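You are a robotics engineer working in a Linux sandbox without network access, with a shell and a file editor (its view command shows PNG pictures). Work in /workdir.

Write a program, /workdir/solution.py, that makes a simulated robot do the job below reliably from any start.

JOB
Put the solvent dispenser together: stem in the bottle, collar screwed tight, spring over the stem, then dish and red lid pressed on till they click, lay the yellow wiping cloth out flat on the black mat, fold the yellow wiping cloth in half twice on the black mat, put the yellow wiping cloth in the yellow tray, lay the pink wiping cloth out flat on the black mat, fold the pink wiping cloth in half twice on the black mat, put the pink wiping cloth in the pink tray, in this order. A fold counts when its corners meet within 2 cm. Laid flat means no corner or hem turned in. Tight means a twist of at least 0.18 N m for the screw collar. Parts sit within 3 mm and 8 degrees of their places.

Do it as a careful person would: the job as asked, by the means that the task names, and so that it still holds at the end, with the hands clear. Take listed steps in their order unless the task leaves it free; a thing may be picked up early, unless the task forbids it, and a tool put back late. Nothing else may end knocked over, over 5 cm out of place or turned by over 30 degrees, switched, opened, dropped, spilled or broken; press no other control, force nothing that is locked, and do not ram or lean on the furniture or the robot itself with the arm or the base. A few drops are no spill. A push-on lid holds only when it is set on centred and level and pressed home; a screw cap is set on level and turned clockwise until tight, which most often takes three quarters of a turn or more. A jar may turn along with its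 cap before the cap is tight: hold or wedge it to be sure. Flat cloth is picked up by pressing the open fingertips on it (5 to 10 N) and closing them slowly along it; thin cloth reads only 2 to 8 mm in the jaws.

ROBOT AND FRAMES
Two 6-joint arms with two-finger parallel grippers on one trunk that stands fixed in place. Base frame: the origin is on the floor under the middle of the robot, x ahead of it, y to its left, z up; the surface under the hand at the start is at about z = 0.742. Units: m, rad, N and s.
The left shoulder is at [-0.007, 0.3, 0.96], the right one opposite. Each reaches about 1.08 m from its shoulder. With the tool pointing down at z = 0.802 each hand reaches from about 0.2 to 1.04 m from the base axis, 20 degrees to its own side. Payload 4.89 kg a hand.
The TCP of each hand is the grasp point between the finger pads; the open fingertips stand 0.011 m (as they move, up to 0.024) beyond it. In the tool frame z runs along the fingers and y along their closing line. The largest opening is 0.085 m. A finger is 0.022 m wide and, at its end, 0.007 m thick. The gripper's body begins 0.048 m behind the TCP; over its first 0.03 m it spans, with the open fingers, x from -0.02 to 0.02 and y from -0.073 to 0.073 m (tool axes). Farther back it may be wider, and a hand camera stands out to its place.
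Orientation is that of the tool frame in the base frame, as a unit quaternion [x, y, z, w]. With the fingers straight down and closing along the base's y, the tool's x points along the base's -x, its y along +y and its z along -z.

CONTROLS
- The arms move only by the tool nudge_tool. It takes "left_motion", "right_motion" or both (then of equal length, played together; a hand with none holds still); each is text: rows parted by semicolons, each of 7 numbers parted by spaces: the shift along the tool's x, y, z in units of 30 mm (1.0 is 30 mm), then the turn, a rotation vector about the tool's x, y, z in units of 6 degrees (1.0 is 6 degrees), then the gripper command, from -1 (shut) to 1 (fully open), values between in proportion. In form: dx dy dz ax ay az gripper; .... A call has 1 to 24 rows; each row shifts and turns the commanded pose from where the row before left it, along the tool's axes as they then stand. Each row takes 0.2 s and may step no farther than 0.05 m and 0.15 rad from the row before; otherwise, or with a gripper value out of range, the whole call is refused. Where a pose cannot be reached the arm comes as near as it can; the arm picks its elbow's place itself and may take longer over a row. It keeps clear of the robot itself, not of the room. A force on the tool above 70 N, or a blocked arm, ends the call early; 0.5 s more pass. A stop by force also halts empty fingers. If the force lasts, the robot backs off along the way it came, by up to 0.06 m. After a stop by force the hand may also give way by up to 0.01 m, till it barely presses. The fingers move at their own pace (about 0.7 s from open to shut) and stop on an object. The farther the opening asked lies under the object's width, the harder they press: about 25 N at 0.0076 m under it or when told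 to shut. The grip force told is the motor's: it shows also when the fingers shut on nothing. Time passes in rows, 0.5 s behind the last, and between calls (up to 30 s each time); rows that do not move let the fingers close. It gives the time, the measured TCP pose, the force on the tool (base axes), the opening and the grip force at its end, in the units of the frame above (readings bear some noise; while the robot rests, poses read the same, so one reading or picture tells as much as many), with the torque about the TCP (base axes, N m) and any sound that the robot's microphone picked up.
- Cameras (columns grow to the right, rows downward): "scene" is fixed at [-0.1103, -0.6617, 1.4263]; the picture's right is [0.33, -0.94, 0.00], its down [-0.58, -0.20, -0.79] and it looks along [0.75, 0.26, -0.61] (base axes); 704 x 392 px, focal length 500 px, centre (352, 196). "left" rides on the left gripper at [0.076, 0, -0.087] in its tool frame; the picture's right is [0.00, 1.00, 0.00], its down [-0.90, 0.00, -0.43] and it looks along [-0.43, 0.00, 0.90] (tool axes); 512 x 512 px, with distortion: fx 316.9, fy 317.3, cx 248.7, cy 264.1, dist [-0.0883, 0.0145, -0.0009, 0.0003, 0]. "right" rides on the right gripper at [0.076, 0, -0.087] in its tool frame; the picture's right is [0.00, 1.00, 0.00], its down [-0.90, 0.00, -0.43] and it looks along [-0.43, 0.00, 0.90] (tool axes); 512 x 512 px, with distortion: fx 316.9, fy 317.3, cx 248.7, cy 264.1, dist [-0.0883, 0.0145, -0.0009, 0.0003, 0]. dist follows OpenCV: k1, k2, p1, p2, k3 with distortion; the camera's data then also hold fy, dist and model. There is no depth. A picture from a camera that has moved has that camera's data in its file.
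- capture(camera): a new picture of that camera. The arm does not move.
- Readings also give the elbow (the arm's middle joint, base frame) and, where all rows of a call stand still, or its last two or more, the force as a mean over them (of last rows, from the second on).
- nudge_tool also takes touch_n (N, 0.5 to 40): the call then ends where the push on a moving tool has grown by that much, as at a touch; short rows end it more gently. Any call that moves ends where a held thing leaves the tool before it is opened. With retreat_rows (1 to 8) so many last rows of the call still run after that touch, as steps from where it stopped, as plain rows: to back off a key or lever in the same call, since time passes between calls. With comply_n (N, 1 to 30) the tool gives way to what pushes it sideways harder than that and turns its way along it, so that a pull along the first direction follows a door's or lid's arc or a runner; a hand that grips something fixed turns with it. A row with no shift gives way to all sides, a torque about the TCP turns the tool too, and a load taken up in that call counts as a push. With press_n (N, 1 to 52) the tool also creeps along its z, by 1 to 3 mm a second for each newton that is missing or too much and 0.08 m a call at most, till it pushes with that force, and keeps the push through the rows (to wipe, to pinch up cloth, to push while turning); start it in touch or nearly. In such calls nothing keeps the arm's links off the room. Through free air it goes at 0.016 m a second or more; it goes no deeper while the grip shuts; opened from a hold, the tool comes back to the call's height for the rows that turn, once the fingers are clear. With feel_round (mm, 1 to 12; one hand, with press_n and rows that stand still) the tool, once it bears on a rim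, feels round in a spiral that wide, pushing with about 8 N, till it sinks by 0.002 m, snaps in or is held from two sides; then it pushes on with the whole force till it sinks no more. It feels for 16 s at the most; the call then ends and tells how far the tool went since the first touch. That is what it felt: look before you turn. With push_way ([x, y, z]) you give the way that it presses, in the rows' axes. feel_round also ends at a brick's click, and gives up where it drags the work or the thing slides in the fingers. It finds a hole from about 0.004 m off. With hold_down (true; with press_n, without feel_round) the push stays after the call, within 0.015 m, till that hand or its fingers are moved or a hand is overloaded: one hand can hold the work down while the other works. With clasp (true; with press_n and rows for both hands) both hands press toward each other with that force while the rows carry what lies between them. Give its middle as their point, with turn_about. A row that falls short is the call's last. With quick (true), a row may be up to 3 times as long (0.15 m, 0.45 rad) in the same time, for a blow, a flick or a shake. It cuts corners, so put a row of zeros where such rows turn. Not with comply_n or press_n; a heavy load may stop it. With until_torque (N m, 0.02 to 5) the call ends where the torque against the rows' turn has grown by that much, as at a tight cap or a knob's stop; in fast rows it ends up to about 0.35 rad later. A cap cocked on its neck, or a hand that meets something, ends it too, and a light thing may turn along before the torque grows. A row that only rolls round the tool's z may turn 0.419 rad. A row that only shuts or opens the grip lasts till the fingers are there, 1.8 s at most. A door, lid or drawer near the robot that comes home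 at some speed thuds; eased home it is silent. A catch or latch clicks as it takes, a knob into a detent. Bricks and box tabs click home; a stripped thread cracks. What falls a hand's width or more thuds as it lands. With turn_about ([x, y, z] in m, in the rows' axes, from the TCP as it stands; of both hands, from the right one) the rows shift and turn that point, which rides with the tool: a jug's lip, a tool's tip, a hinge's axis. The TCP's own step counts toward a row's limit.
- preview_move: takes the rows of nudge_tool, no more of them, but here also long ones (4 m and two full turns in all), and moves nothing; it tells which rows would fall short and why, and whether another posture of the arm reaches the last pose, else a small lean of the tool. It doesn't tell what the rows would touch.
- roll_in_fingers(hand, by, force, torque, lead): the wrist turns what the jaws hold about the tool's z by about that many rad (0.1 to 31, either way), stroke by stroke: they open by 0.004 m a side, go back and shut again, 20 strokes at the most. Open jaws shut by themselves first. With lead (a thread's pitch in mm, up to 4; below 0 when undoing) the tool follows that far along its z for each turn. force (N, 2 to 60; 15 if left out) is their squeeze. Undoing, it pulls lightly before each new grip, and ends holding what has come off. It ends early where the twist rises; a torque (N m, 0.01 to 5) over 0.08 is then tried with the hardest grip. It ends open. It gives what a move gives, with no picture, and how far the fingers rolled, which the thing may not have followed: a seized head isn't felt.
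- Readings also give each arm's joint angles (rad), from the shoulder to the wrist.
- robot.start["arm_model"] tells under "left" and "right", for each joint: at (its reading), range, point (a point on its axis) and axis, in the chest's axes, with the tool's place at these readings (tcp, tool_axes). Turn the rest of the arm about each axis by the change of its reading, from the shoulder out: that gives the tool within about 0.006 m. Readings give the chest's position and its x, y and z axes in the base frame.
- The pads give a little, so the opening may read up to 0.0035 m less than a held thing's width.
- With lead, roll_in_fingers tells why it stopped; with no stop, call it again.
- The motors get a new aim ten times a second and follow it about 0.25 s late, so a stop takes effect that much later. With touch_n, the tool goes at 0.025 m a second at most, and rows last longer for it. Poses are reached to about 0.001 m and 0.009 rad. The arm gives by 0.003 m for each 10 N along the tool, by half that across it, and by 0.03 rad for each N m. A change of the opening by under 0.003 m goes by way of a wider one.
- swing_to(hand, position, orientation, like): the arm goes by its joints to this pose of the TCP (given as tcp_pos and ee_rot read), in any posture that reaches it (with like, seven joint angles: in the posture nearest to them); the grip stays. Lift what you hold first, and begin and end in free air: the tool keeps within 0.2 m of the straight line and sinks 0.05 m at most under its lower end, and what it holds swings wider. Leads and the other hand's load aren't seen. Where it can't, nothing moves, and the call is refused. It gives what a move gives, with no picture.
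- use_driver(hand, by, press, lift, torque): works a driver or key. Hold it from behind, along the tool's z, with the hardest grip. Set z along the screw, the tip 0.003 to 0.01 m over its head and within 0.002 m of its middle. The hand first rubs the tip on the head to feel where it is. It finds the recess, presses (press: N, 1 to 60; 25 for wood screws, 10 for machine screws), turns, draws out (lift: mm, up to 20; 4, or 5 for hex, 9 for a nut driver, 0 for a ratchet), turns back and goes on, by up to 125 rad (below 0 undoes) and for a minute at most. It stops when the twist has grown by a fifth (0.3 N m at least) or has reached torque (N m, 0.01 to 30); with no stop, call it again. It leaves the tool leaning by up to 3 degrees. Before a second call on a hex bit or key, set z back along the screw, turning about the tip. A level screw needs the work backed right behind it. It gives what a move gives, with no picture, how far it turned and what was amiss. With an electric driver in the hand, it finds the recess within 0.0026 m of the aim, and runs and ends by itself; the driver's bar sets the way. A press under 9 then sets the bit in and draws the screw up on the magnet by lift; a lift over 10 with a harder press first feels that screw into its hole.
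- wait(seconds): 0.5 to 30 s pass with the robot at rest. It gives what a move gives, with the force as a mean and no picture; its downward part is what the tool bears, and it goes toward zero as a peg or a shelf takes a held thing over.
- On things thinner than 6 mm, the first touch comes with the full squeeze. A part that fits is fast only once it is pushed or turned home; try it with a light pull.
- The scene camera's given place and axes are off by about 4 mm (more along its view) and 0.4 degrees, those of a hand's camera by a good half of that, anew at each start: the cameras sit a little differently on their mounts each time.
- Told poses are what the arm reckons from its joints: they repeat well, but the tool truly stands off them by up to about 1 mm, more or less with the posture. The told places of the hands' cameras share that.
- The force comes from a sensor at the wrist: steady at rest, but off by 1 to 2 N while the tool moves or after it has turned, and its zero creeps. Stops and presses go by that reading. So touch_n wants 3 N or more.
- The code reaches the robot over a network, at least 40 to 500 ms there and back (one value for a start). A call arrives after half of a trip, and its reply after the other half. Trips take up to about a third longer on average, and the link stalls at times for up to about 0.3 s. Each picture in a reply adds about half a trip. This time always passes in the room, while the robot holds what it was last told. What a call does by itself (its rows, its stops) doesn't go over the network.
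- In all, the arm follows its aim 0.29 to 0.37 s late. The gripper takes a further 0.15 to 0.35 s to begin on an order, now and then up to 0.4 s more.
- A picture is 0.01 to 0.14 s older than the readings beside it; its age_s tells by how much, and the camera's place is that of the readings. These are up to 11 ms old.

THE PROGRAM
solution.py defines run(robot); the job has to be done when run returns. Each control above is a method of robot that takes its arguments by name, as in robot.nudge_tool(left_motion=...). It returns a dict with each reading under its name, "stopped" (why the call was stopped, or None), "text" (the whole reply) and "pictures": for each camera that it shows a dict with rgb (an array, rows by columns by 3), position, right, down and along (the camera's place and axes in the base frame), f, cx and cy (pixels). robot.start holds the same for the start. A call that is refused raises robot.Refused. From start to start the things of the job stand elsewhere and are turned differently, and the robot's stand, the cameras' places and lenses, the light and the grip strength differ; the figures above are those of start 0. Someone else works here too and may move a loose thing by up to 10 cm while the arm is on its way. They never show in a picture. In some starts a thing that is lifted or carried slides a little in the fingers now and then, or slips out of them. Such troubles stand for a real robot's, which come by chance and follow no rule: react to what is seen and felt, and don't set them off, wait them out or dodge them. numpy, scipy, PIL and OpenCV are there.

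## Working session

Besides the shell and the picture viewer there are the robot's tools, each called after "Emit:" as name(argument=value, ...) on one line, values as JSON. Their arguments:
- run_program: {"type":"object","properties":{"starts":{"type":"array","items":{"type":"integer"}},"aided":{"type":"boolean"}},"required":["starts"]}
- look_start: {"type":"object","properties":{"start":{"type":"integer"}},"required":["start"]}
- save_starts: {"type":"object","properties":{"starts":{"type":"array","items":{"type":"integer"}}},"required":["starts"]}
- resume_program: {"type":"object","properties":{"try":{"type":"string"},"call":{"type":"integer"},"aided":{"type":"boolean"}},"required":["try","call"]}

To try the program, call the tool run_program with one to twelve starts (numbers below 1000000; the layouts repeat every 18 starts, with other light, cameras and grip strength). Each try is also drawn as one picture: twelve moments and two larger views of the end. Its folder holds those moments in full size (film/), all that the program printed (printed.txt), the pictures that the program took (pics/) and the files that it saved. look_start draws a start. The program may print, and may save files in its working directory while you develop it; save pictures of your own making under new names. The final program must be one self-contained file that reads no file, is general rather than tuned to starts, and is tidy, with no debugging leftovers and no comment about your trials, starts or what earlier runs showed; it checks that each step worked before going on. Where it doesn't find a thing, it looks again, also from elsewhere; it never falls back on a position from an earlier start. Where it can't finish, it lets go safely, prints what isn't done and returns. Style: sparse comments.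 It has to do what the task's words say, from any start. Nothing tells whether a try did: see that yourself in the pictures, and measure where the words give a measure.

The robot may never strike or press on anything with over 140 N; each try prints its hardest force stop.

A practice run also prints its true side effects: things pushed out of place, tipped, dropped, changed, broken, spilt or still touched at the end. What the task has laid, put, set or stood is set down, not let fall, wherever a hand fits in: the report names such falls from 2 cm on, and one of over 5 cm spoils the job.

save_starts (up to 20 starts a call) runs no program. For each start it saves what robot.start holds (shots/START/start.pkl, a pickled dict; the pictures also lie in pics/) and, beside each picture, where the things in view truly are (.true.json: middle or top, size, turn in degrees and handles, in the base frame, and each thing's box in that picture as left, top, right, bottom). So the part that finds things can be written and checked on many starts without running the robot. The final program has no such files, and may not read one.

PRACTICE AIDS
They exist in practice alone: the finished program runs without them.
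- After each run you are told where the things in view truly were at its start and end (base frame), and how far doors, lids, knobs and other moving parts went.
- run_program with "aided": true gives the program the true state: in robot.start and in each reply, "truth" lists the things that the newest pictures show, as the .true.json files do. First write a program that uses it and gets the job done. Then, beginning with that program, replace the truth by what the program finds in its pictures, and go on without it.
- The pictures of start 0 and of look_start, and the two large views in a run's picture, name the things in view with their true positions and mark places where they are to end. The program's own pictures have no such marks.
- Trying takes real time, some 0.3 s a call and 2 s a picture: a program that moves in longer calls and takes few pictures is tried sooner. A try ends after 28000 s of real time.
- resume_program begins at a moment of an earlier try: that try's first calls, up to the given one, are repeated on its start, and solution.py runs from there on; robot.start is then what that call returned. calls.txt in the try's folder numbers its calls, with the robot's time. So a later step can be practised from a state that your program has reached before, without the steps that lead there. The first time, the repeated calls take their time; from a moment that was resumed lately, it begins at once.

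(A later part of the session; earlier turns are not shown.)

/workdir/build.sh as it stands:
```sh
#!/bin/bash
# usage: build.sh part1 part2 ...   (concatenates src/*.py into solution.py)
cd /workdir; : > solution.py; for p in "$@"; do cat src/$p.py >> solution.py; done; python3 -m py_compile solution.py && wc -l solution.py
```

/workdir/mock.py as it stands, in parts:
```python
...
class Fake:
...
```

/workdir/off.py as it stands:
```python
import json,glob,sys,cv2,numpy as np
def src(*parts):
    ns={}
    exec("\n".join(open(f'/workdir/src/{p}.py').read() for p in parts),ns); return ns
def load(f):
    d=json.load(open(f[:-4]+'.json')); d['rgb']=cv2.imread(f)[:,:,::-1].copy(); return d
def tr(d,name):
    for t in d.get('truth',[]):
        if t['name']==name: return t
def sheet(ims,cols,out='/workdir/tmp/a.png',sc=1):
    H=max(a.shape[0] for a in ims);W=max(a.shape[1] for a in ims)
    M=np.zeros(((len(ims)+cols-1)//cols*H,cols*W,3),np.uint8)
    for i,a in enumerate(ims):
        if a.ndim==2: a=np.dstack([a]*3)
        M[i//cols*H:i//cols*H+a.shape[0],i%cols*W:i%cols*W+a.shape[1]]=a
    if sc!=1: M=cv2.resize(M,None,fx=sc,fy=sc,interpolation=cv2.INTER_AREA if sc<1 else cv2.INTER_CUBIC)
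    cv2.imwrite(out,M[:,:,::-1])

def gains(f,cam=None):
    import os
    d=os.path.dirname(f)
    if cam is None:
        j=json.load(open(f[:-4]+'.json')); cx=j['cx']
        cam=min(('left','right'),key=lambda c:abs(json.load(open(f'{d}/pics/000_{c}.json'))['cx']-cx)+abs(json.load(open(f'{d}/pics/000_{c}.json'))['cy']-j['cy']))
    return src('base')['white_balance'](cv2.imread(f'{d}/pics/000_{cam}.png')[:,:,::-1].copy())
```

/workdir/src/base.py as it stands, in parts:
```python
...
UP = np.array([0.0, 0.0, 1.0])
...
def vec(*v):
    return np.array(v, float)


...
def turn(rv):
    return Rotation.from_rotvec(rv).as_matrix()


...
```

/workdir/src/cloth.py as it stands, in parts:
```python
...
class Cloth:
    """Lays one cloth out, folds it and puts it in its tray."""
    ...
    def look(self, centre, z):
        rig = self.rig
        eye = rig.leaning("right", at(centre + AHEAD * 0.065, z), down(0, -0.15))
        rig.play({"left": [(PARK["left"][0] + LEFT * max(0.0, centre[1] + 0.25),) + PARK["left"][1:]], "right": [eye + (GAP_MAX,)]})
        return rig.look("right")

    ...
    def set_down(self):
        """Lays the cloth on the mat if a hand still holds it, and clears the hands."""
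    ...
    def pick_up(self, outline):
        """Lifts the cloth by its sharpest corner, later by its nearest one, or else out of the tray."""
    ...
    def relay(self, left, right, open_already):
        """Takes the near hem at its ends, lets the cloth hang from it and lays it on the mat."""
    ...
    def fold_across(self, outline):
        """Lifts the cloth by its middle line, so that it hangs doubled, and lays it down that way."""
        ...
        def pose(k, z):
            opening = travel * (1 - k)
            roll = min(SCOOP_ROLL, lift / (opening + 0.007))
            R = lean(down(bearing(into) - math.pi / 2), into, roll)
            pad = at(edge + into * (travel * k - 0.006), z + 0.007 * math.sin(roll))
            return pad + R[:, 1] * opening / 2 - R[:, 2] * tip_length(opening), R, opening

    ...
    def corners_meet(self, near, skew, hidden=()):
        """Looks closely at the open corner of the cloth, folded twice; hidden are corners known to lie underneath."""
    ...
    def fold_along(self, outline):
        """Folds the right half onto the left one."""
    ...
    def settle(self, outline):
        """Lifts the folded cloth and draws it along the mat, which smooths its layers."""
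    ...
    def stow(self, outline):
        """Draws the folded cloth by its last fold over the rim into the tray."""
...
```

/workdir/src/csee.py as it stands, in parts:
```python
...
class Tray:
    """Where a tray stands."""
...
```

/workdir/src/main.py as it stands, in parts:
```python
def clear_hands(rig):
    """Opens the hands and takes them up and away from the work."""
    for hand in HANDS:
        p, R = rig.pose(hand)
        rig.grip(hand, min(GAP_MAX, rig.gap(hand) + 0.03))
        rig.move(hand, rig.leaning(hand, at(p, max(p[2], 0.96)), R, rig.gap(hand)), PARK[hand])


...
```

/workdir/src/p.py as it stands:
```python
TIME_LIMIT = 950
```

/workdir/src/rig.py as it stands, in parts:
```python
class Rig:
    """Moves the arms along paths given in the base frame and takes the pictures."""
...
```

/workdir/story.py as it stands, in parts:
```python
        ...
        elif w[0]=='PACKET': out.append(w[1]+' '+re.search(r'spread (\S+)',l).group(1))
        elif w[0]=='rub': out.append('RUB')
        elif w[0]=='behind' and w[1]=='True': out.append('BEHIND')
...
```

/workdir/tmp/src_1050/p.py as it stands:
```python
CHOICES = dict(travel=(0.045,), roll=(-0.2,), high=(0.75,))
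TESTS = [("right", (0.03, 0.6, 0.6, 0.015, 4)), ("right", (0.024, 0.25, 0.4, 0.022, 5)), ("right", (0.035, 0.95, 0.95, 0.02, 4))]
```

```bash
cd /workdir && cat src/disp.py
```

```text
HOVER_Z = 0.915
SHAFT_Z = 0.863
STEM_GRIP = -0.046
TIGHT = 0.24
STEM_PITCH = math.radians(60)


def clearance(points, cylinders):
    """The least distance from the points to upright cylinders (centre, radius, top)."""
    c = np.array([(p[0], p[1], r, top) for p, r, top in cylinders])
    side = np.linalg.norm(points[:, None, :2] - c[:, :2], axis=-1) - c[:, 2]
    above = points[:, None, 2] - c[:, 3]
    return float(np.where((side > 0) & (above > 0), np.hypot(side, above), np.maximum(side, above)).min())


class Dispenser:
    """Puts the dispenser together with the right hand."""

    def __init__(self, rig, mat):
        self.rig, self.mat = rig, mat
        self.neck = self.post = None
        self.top = NECK_Z
        self.loose = ["stem", "collar", "spring", "dish", "lid"]
        self.fitted = []
        self.places = {}
        self.tip_way = self.width = 0.0
        self.soft = []

    def go(self, *marks, **options):
        return self.rig.move("right", *marks, **options)

    def travel(self, p, R, opening=None):
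        """Rises clear of the bottle and goes to a pose above the table."""
        now, held = self.rig.pose("right")
        clear = max(HOVER_Z, self.top + 0.05)
        marks = [self.rig.leaning("right", at(now, clear), held, self.rig.gap("right"))] if now[2] < clear - 0.01 else []
        return self.go(*marks, self.rig.leaning("right", p, R) + (() if opening is None else (opening,)))

    def floor(self, p):
        return MAT_Z if np.abs(p - self.mat)[:2].max() < MAT_SIDE / 2 + 0.01 else TABLE_Z

    def towers(self, margin=0.0):
        out = []
        if self.neck is not None:
            out += [(self.neck, 0.028 + margin, 0.815), (self.neck, (0.015 if self.top == NECK_Z else 0.022) + margin, self.top)]
        if self.post is not None:
            out.append((self.post, 0.015 + margin, POST_Z))
        return out

    def obstacles(self, but):
        out = self.towers() + [(p, 0.004, 0.775) for p in self.soft]
        for name, p in self.places.items():
            if name == "stem" and but != name:
                out += [(p + heading(self.tip_way) * s, 0.008, 0.765) for s in np.linspace(-0.055, 0.055, 8)]
            elif name != but:
                out.append((p, PARTS[name][0], TABLE_Z + PARTS[name][1]))
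        return out

    def spot(self, view, name, near, half):
        """Notes where the picture shows the part, if it does."""
        if name == "stem":
            p, way, score = find_stem(view, near, half, self.towers(0.003))
            if score > 0.42:
                self.places[name], self.tip_way = p, way
            return score > 0.42
        p, score = find_part(view, name, near, half, self.towers(0.003))
        if score > 0.52:
            self.places[name] = p
        return score > 0.52

    def survey(self, wanted):
        """Looks over the table from one place after another till the wanted things are found."""
        middle = self.mat + vec(0.2, 0.05, 0)
        for dx, dy, z, yaw in ((0.19, 0.0, 1.06, 0), (0.25, 0.16, 1.02, 0), (0.29, -0.08, 1.0, 0), (0.0, 0.05, 1.06, 0),
                               (0.3, 0.05, 1.0, 1.5), (0.3, 0.1, 1.0, -1.5), (0.05, -0.12, 1.0, 0), (0.05, 0.25, 1.0, 0)):
            self.travel(at(self.mat + vec(dx, dy, 0), z), down(yaw), GAP_MAX)
            view = self.rig.look("right")
            if self.rig.wall == math.inf:
                self.rig.wall = find_wall(view, self.mat) or math.inf
                log("wall", self.rig.wall - self.mat[0])  #D
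            if self.neck is None:
                p, score = find_bottle(view, middle, 0.25)
                self.neck = at(p, NECK_Z) if score > 0.55 else None
            if self.post is None:
                p, score = find_post(view, middle, 0.25)
                self.post = p if score > 0.8 else None
            for name in self.loose:
                if name not in self.places:
                    self.spot(view, name, middle, 0.33)
            if self.neck is not None and self.post is not None and self.rig.wall < math.inf and all(name in self.places for name in wanted):
                return
        if self.neck is None or any(name not in self.places for name in wanted):
            raise Trouble("not all parts of the dispenser were found")

    def calibrate(self):
        """Sees the neck from three sides, which also tells how the camera sits on its mount."""
        for _ in range(3):
            seen, effects = [], []
            for yaw, beyond in ((-1.5, 0.0), (0.0, 0.0), (1.5, 0.0), (1.5, 0.075)):
                self.travel(at(self.neck + heading(yaw) * beyond, 0.925), down(yaw), GAP_MAX)
                view = self.rig.look("right")
                p, score = find_bottle(view, self.neck, 0.12)
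                p, fit = edge_fit(view, at(p, NECK_Z), [(-view.shades.light, 0.011, NECK_Z, 0, 0.3)], 0.005)
                if score > 0.4 and fit > 0.7:
                    ray = p - view.pos
                    seen.append(p[:2])
                    effects.append(np.c_[np.eye(2), np.c_[np.eye(2), -ray[:2] / ray[2]] @ self.rig.pose("right")[1]])
                    self.neck = p
            if len(seen) == 4:
                x = np.linalg.lstsq(np.vstack(effects), np.concatenate(seen), rcond=None)[0]
                log("calib", x, np.vstack(effects) @ x - np.concatenate(seen))  #D
                if np.abs(np.vstack(effects) @ x - np.concatenate(seen)).max() < 0.001 and norm(x[2:]) < 0.012:
                    self.neck = at(x, NECK_Z)
                    self.rig.bias["right"] += x[2:]
                    return
            self.neck = None
            self.survey(())
        raise Trouble("the bottle's neck was not found")

    def grasps(self, name):
        """Ways to take a part: (cost, TCP, orientation, opening, width)."""
        p = self.places[name]
        floor = self.floor(p)
        if name != "stem":
            width = 2 * PARTS[name][0]
            for yaw in np.radians(np.arange(-165, 166, 15)):
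                for pitch in np.radians((0, 6, -6, 12, -12, 18, -18)):
                    R = down(yaw, pitch)
                    tip = at(p, floor + (0.005 if name == "dish" else 0.003) + 0.011 * abs(math.sin(pitch)))
                    tip += at(R[:, 2], 0) * 0.007
                    yield 0.1 * abs(yaw) + 3 * abs(pitch), tip - R[:, 2] * tip_length(width), R, width + 0.016, width
            return
        axis = heading(self.tip_way) * math.cos(STEM_SLOPE) - UP * math.sin(STEM_SLOPE)
        middle = at(p, floor + 0.011)
        R = down(wrap(self.tip_way + math.pi), STEM_PITCH + STEM_SLOPE - math.pi / 2)
        yield 0.0, middle + axis * STEM_GRIP - R[:, 2] * (tip_length(0.012) - 0.007), R, 0.036, 0.012
        for yaw in (wrap(self.tip_way), wrap(self.tip_way + math.pi)):
            for pitch in np.radians((0, 10, -10, 20, -20)):
                for roll in np.radians((0, 8, -8, 16, -16)):
                    R = down(yaw, pitch, roll)
                    for along, width in ((-0.044, 0.012), (-0.012, 0.021)):
                        cost = 0.6 + 0.1 * abs(yaw) + abs(pitch) + 2 * abs(roll) + 0.2 * (width > 0.02)
                        yield cost, middle + axis * along - R[:, 2] * (tip_length(width) - 0.006), R, width + 0.02, width

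    def choose(self, name):
        obstacles = self.obstacles(name)
        ranked = []
        for cost, p, R, opening, width in self.grasps(name):
            room = clearance(p + hand_points(opening) @ R.T, obstacles)
            if abs(angles(R)[0]) < 2.95:
                ranked.append((cost + 150 * max(0.0, 0.01 - room) + 400 * max(0.0, 0.002 - room), p, R, opening, width))
        for grasp in sorted(ranked, key=lambda g: g[0]):
            if all(self.rig.reaches("right", grasp[1] + UP * dz, grasp[2], grasp[3]) for dz in (0, 0.03)):
                return grasp[1:]
        raise Trouble("the %s lies out of reach" % name)

    def examine(self, name):
        """Looks at the part from above its noted place; true if it still lies there."""
        before = self.places.pop(name)
        view = self.rig.look("right")
        if not self.spot(view, name, before, 0.03) and not self.spot(view, name, before, 0.13):
            return False
        if name != "stem":
            self.places[name], fit = refine_part(view, name, self.places[name], self.floor(self.places[name]))
            if fit < 0.35:
                del self.places[name]
                return False
        plan = Plan(view, self.places[name], 0.1, 0.76, 0.008)
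        cloth = (plan.of(view.shades.pink) > 0.7) & plan.seen & ~plan.behind(self.towers(0.004))
        self.soft = list(plan.P[cloth])
        return norm((self.places[name] - before)[:2]) < 0.025

    def pick(self, name):
        """Takes the part; returns the pose in which it was gripped."""
        rig = self.rig
        for _ in range(8):
            if name not in self.places:
                self.survey([name])
            p, R, opening, width = self.choose(name)
            self.travel(at(self.places[name], HOVER_Z - 0.02), down(angles(R)[0]), GAP_MAX)
            if not self.examine(name):
                continue
            p, R, opening, width = self.choose(name)
            self.go(rig.leaning("right", at(p, HOVER_Z - 0.02), R, opening) + (opening,), (p + UP * 0.03, R))
            if not self.go((p, R), step=0.01, touch_n=8) and abs(rig.grip("right", 0) - width + 0.001) < 0.003:
                tell(rig, "picked " + name)  #D
                self.width = rig.gap("right")
                return rig.pose("right")
            tell(rig, "missed " + name)  #D
            rig.grip("right", opening)
            self.go((p + UP * 0.03, R))
        raise Trouble("the %s could not be picked up" % name)

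    def lift(self, p, R):
        return self.go((p + UP * 0.03, R), self.rig.leaning("right", at(p, max(HOVER_Z, self.top + 0.05)), R, 0.05))

    def holds(self):
        return abs(self.rig.gap("right") - self.width) < 0.003

    def relay_stem(self, p, R):
        """Lays the stem on a free part of the mat, its tip toward the robot's side."""
        centre = self.places.pop("stem")
        others = self.obstacles("stem")
        spots = [self.mat + vec(dx, dy, 0) for dx in (-0.08, -0.02) for dy in (0, -0.07, 0.07)]
        spot = max(spots, key=lambda s: min(0.1, clearance(s[None], others)))
        yaw = angles(R)[0]
        spins = [wrap(way - self.tip_way) for way in np.radians(np.arange(100, 261, 10))]
        spin = min(spins, key=lambda a: abs(yaw + a) + 0.3 * abs(a))
        Z = turn(UP * spin)
        goal = at(spot + Z @ (p - centre), p[2] + MAT_Z - self.floor(centre))
        if self.lift(p, R) or self.go((at(goal, HOVER_Z), Z @ R), (goal + UP * 0.012, Z @ R)):
            return self.lost("stem")
        self.go((goal - UP * 0.001, Z @ R), step=0.005, touch_n=4)
        self.rig.grip("right", 0.04)
        self.places["stem"], self.tip_way = spot, wrap(self.tip_way + spin)

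    def aim(self, R):
        """Measures where the bottle stands now, by what is on top of it."""
        for attempt in range(5):
            z = max(0.935, self.top + 0.07) + 0.04 * (attempt % 2)
            if self.travel(at(self.neck + vec(0.035, 0, 0), z), R):
                continue
            view = self.rig.look("right")
            keep(self.rig, "aim")  #D
            p, fit = edge_fit(view, self.neck, top_edges(view, self.fitted), 0.008)
            log("aim", self.fitted[-1:], p, fit)  #D
            if fit > 0.45 and norm(p - self.neck) < 0.007:
                self.neck = p
                return view
            self.neck = p if fit > 0.45 else at(find_white(view, self.neck, 0.13)[0], NECK_Z)
        raise Trouble("the bottle was not found again")

    def done(self, name, top):
        self.fitted.append(name)
        self.loose.remove(name)
        self.places.pop(name, None)
        self.top = top

    def lost(self, name):
        log("LOST", name)  #D
        self.places.pop(name, None)
        self.rig.grip("right", GAP_MAX)

    def put_stem(self):
        rig = self.rig
        for _ in range(7):
            p, R = self.pick("stem")
            if abs(angles(R)[1] + math.pi / 2 - STEM_PITCH - STEM_SLOPE) > 0.015:
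                self.relay_stem(p, R)
                continue
            rig.look("right")  #D
            keep(rig, "gripstem")  #D
            inhand(rig, "stem")  #D
            if not self.lift(p, R) and self.insert_stem():
                return self.done("stem", SHAFT_Z)
            self.lost("stem")
        raise Trouble("the stem could not be put in the bottle")

    def insert_stem(self):
        rig = self.rig
        for slant in (0, 0.12, 0, -0.12, 0.22):
            upright = down(0.0, STEM_PITCH + slant)
            self.aim(down(0.0))
            seat = self.neck + UP * (-0.026 - STEM_GRIP) - upright[:, 2] * (tip_length(0.012) - 0.007)
            self.go((seat + UP * 0.115, down(0.0, 0.4)), (seat + UP * 0.105, upright))
            if not self.holds():
                return False
            rig.look("right")  #D
            keep(rig, "overstem")  #D
            inhand(rig, "stem")  #D
            touched = self.go((seat - UP * 0.003, upright), step=0.008, touch_n=5)
            tell(rig, "stem in")  #D
            log("seat", seat)  #D
            if touched and rig.pose("right")[0][2] < seat[2] + 0.025:
                rig.grip("right", 0.045)
                self.go((seat + UP * 0.02 - upright[:, 2] * 0.03, upright), (seat + UP * 0.08 - upright[:, 2] * 0.04, upright))
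                return True
            self.go((seat + UP * 0.11, upright))
        raise Trouble("the stem does not go into the bottle")

    def bring(self, name, meets, rests):
        """Takes a round part and lowers it over the bottle, from where its foot meets it to where it rests."""
        rig = self.rig
        for _ in range(4):
            p, R = self.pick(name)
            centre = self.places.pop(name)
            rig.look("right")  #D
            keep(rig, "grip" + name)  #D
            inhand(rig, name)  #D
            offset = turn(UP * -angles(R)[0]) @ (p - at(centre, self.floor(centre))) * vec(1, 0, 1)
            if self.lift(p, R):
                self.lost(name)
                continue
            R = down(0.0, angles(R)[1])
            for _ in range(3):
                if self.holds():
                    self.aim(R)
                    inhand(rig, name)  #D
                if not self.holds():
                    break
                if self.lower(R, offset, meets, rests):
                    return
            else:
                raise Trouble("the %s does not go on" % name)
            self.lost(name)
        raise Trouble("the %s slips out of the fingers" % name)

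    def lower(self, R, offset, meets, rests):
        rig = self.rig
        snaps = rig.snaps

        def height():
            return rig.pose("right")[0][2] - offset[2] - rests

        self.go((at(self.neck, 0.895) + offset, R), (at(self.neck, meets + 0.005) + offset, R), step=0.025)
        for force, options in ((8, {}), (8, {}), (10, {"feel_round": 3})):
            if not self.holds():
                return False
            touched = self.go((at(self.neck, rests - 0.011) + offset, R), step=0.004, touch_n=5)
            tell(rig, "sink %.4f" % height())  #D
            if not touched and rig.snaps == snaps:
                break
            if height() > 0.002:
                rig.press("right", force, **options)
                tell(rig, "feel %.4f" % height())  #D
                rig.ease("right")
            if height() < 0.002 or rig.snaps > snaps:
                return self.holds()
        self.go((at(rig.pose("right")[0], 0.9 + offset[2]), R))
        return False

    def wind(self, opening, force):
        """Turns the collar through one sweep of the wrist, gripped or under the fingertips; returns its twist, or None if the grip slid."""
        rig = self.rig
        rig.grip("right", 0.054)
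        axis = at(self.neck, 0.872 if opening else 0.85)
        yaw, idle = angles(rig.pose("right")[1])[0], rig.twist("right")
        start = 2.7 if yaw < 1 else -1.0
        self.go((axis + UP * 0.006, down(yaw)), (axis + UP * 0.006, down(start)))
        self.go((axis, down(start)))
        drag = (rig.twist("right") - idle) / (start - yaw)
        if abs(rig.grip("right", opening) - (opening or 2 * PARTS["collar"][0])) > 0.004:
            raise Trouble("the collar is not on the bottle")
        if opening and not self.go((at(axis, 0.857), down(start)), step=0.003, touch_n=5):
            raise Trouble("the collar is not on the bottle")
        idle = rig.twist("right")
        # The push holds the bottle on the table, so that it does not turn along.
        rig.press("right", force)
        tell(rig, "press")  #D
        yaw, twist, stroke = start, 0.0, 1.35 if force < 16 else 0.5
        while twist is not None and twist < TIGHT and yaw - stroke > -2.75:
            rig.roll("right", stroke, force)
            p, R = rig.pose("right")
            yaw = angles(R)[0]
            twist = rig.twist("right") - idle - drag * (yaw - start)
            tell(rig, "turn %.2f" % twist)  #D
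            if p[2] < 0.841:
                twist = None
            elif twist > 0.1:
                force, stroke = min(max(force + 4, 16), 40), 0.5
        self.neck = at(rig.pose("right")[0], NECK_Z)
        rig.ease("right")
        return twist

    def tighten(self):
        opening, force = 0, 8
        for _ in range(8):
            twist = self.wind(opening, force)
            if twist is None:
                opening, force = 0.024, 22
            elif twist >= TIGHT:
                return
            elif twist > 0.13:
                force = max(force, 16)
        raise Trouble("the collar could not be screwed tight")

    def push_home(self, name, rests, snaps):
        """Presses on the top with the shut fingertips till it has clicked or stands at its height."""
        rig = self.rig
        z = rests + tip_length(0)
        for _ in range(2):
            self.aim(down())
            if rig.snaps > snaps:
                return
            self.go((at(self.neck, z + 0.03), down(), 0), (at(self.neck, z + 0.015), down()), step=0.01)
            if self.go((at(self.neck, z - 0.003), down()), step=0.005, touch_n=4):
                tell(rig, "touch")  #D
                for force in (15, 28, 40):
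                    if rig.snaps == snaps:
                        rig.press("right", force, rows=5)
                        tell(rig, "push %.4f" % (rig.pose("right")[0][2] - z))  #D
            rig.ease("right")
            self.go((at(self.neck, z + 0.04), down()))
            rig.grip("right", GAP_MAX)
        if rig.snaps == snaps:
            raise Trouble("the %s did not click" % name)

    def assemble(self):
        rig = self.rig
        self.survey(self.loose)
        self.calibrate()
        self.put_stem()
        self.bring("collar", 0.847, 0.8255)
        self.tighten()
        rig.grip("right", 0.06)
        self.done("collar", SHAFT_Z)
        things(rig, "bottle", "collar")  #D
        self.bring("spring", 0.863, 0.838)
        rig.grip("right", 0.04)
        self.done("spring", SHAFT_Z)
        for name, meets, rests, top in (("dish", 0.863, 0.8575, 0.8763), ("lid", 0.876, 0.866, 0.88)):
            snaps = rig.snaps
            self.bring(name, meets, rests)
            rig.grip("right", 2 * PARTS[name][0] + 0.018)
            self.done(name, top)
            self.push_home(name, top, snaps)
            things(rig, "bottle", name)  #D


def find_the_mat(rig):
    for x, y, z in ((0.52, -0.41, 1.17), (0.6, -0.3, 1.2), (0.6, -0.5, 1.2)):
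        rig.play({"left": [(vec(0.36, 0.25, 1.05), down())], "right": [(vec(x, y, z), down(0, -0.2), GAP_MAX)]})
        mat = find_mat(rig.look("right"))
        if mat is not None:
            return mat
    raise Trouble("the black mat was not found")
```

```bash
cd /workdir && cat > t9.py <<'E'
from mock import *
import traceback
ns=src('base','see','csee','rig','dbg','cdbg','disp','cloth','main','p'); globals().update(ns)
for k in ('keep','draw','scene','flip','peek_tray','corners_now','save'): ns[k]=lambda *a,**k:None
ns['log']=print
class O:
    whole=True
    def __init__(s,c,w,d,a=0):
        s.q=c+np.array([(-d/2,w/2,0),(-d/2,-w/2,0),(d/2,-w/2,0),(d/2,w/2,0)])@turn(UP*a).T; s.middle=c
    def box(s): return s.q
    def quad(s): return s.q
    def outset(s,p): return .014
for n,mat in ((13,vec(.65,-.485,.742)),(13,vec(.55,-.335,.742)),(13,vec(.55,-.485,.742))):
    r=Fake(n,'/workdir/runs/016_start162/s27_lay3.png'); os.chdir('/workdir/tmp/m')
    rig=Rig(r); rig.wall=mat[0]+.445; c=Cloth(rig,mat,'yellow',[]); c.look(mat,1.0)
    c.tray=Tray(O(mat+vec(.2,-.29,0),.19,.19,.1).q)
    c.folded=lambda centre,w,s: O(centre,w,.139,.03)
    c.locate_tray=lambda:None
    def T(name,f):
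        try: print(name,'->',f())
        except Trouble as t: print(name,'TROUBLE',t)
        except Exception: traceback.print_exc()
    o=O(mat,.278,.278,.05)
    T('relay',lambda:c.relay(o.q[0],o.q[1],True)); T('relay',lambda:c.relay(o.q[0],o.q[1],False))
    T('f1',lambda:c.fold_across(o))
    o=O(mat-vec(.05,0,0),.278,.139,.05)
    T('f2',lambda:c.fold_along(o))
    o=O(mat+vec(-.05,.08,0),.139,.139,.05)
    T('settle',lambda:c.settle(o))
    T('meet',lambda:c.corners_meet(o.q[3],0.0,[o.q[3]]))
    T('stow',lambda:c.stow(o))
    T('pick',lambda:c.pick_up(None))
    T('down',lambda:c.set_down())
    clear_hands(rig); print(rig.pose('left')[0],rig.pose('right')[0])
E
python3 t9.py 2>&1 | grep -v -E '^(noise|closed|pinched|stretch|scooped|behind)' | cut -c1-200
```

```text
relay -> True
relay -> True
f1 -> <__main__.O object at 0x7f83be2cbc50>
  PACKET mat [[-2, 263, 0], [253, 24, 1], [232, 290, 6]] spread 371/est61 seen [[223, 248], [221, 246], [221, 246], [221, 246], [177, 208]] top 0.768 open 0.86 80.0
settle
  PACKET mat [[-2, 263, 0], [253, 24, 1], [232, 290, 6]] spread 371/est131 seen [[223, 158], [221, 27], [221, 27], [221, 27]] top 0.768 open 0.86 99.1
f2 TROUBLE the corners of the yellow cloth do not meet
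settle
settle -> <__main__.O object at 0x7f83bd5e6580>
  PACKET mat [[-2, 263, 0], [253, 24, 1], [232, 290, 6]] spread 371/est58 seen [[222, 260], [220, 258], [220, 258], [220, 258], [181, 219]] top 0.768 open 0.86 118.4
meet -> False
  PACKET tray [[-2, 263, 0], [253, 24, 1], [232, 290, 6]] spread 371/est3 seen [[464, -102], [463, -105], [463, -105], [463, -105]] top 0.768 open 0.86 142.0
stow TROUBLE the yellow cloth does not lie folded in its tray
pick -> True
down -> None
[0.45 0.15 1.  ] [ 0.5  -0.7   1.05]
relay -> True
relay -> True
f1 -> <__main__.O object at 0x7f83beb573e0>
f2 TROUBLE the edge of the yellow cloth was not caught
settle
settle -> <__main__.O object at 0x7f83bd5ef290>
  PACKET mat [[-2, 263, 0], [253, 24, 1], [232, 290, 6]] spread 371/est130 seen [[122, 410], [120, 280], [120, 280], [120, 280], [81, 369]] top 0.768 open 0.86 123.8
meet -> False
  PACKET tray [[-2, 263, 0], [253, 24, 1], [232, 290, 6]] spread 371/est154 seen [[364, 48], [212, 28], [212, 28], [212, 28]] top 0.768 open 0.86 147.4
stow TROUBLE the yellow cloth does not lie folded in its tray
pick -> True
down -> None
[0.45 0.15 1.  ] [ 0.5  -0.7   1.05]
relay -> True
relay -> True
f1 -> <__main__.O object at 0x7f83bd644870>
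  PACKET mat [[-2, 263, 0], [253, 24, 1], [232, 290, 6]] spread 371/est105 seen [[123, 248], [19, 246], [19, 246], [19, 246], [77, 208]] top 0.768 open 0.86 80.0
settle
  PACKET mat [[-2, 263, 0], [253, 24, 1], [232, 290, 6]] spread 371/est169 seen [[123, 158], [16, 156], [16, 156], [121, 24]] top 0.768 open 0.86 99.1
f2 TROUBLE the corners of the yellow cloth do not meet
settle
settle -> <__main__.O object at 0x7f83be5e6580>
  PACKET mat [[-2, 263, 0], [253, 24, 1], [232, 290, 6]] spread 371/est102 seen [[122, 260], [20, 258], [20, 258], [20, 258], [81, 219]] top 0.768 open 0.86 118.4
meet -> False
  PACKET tray [[-2, 263, 0], [253, 24, 1], [232, 290, 6]] spread 371/est3 seen [[364, -102], [363, -105], [363, -105], [363, -105]] top 0.768 open 0.86 142.0
stow TROUBLE the yellow cloth does not lie folded in its tray
pick -> True
down -> None
[0.45 0.15 1.  ] [ 0.5  -0.7   1.05]
```

```bash
cd /workdir && sed -i "s/        elif w\[0\]=='rub': out.append('RUB')/        elif w[0]=='settle': out.append('SETTLE')/" story.py && ./build.sh base see csee rig dbg cdbg disp cloth main p && cp solution.py sol_034.py
```

```text
1889 solution.py
```

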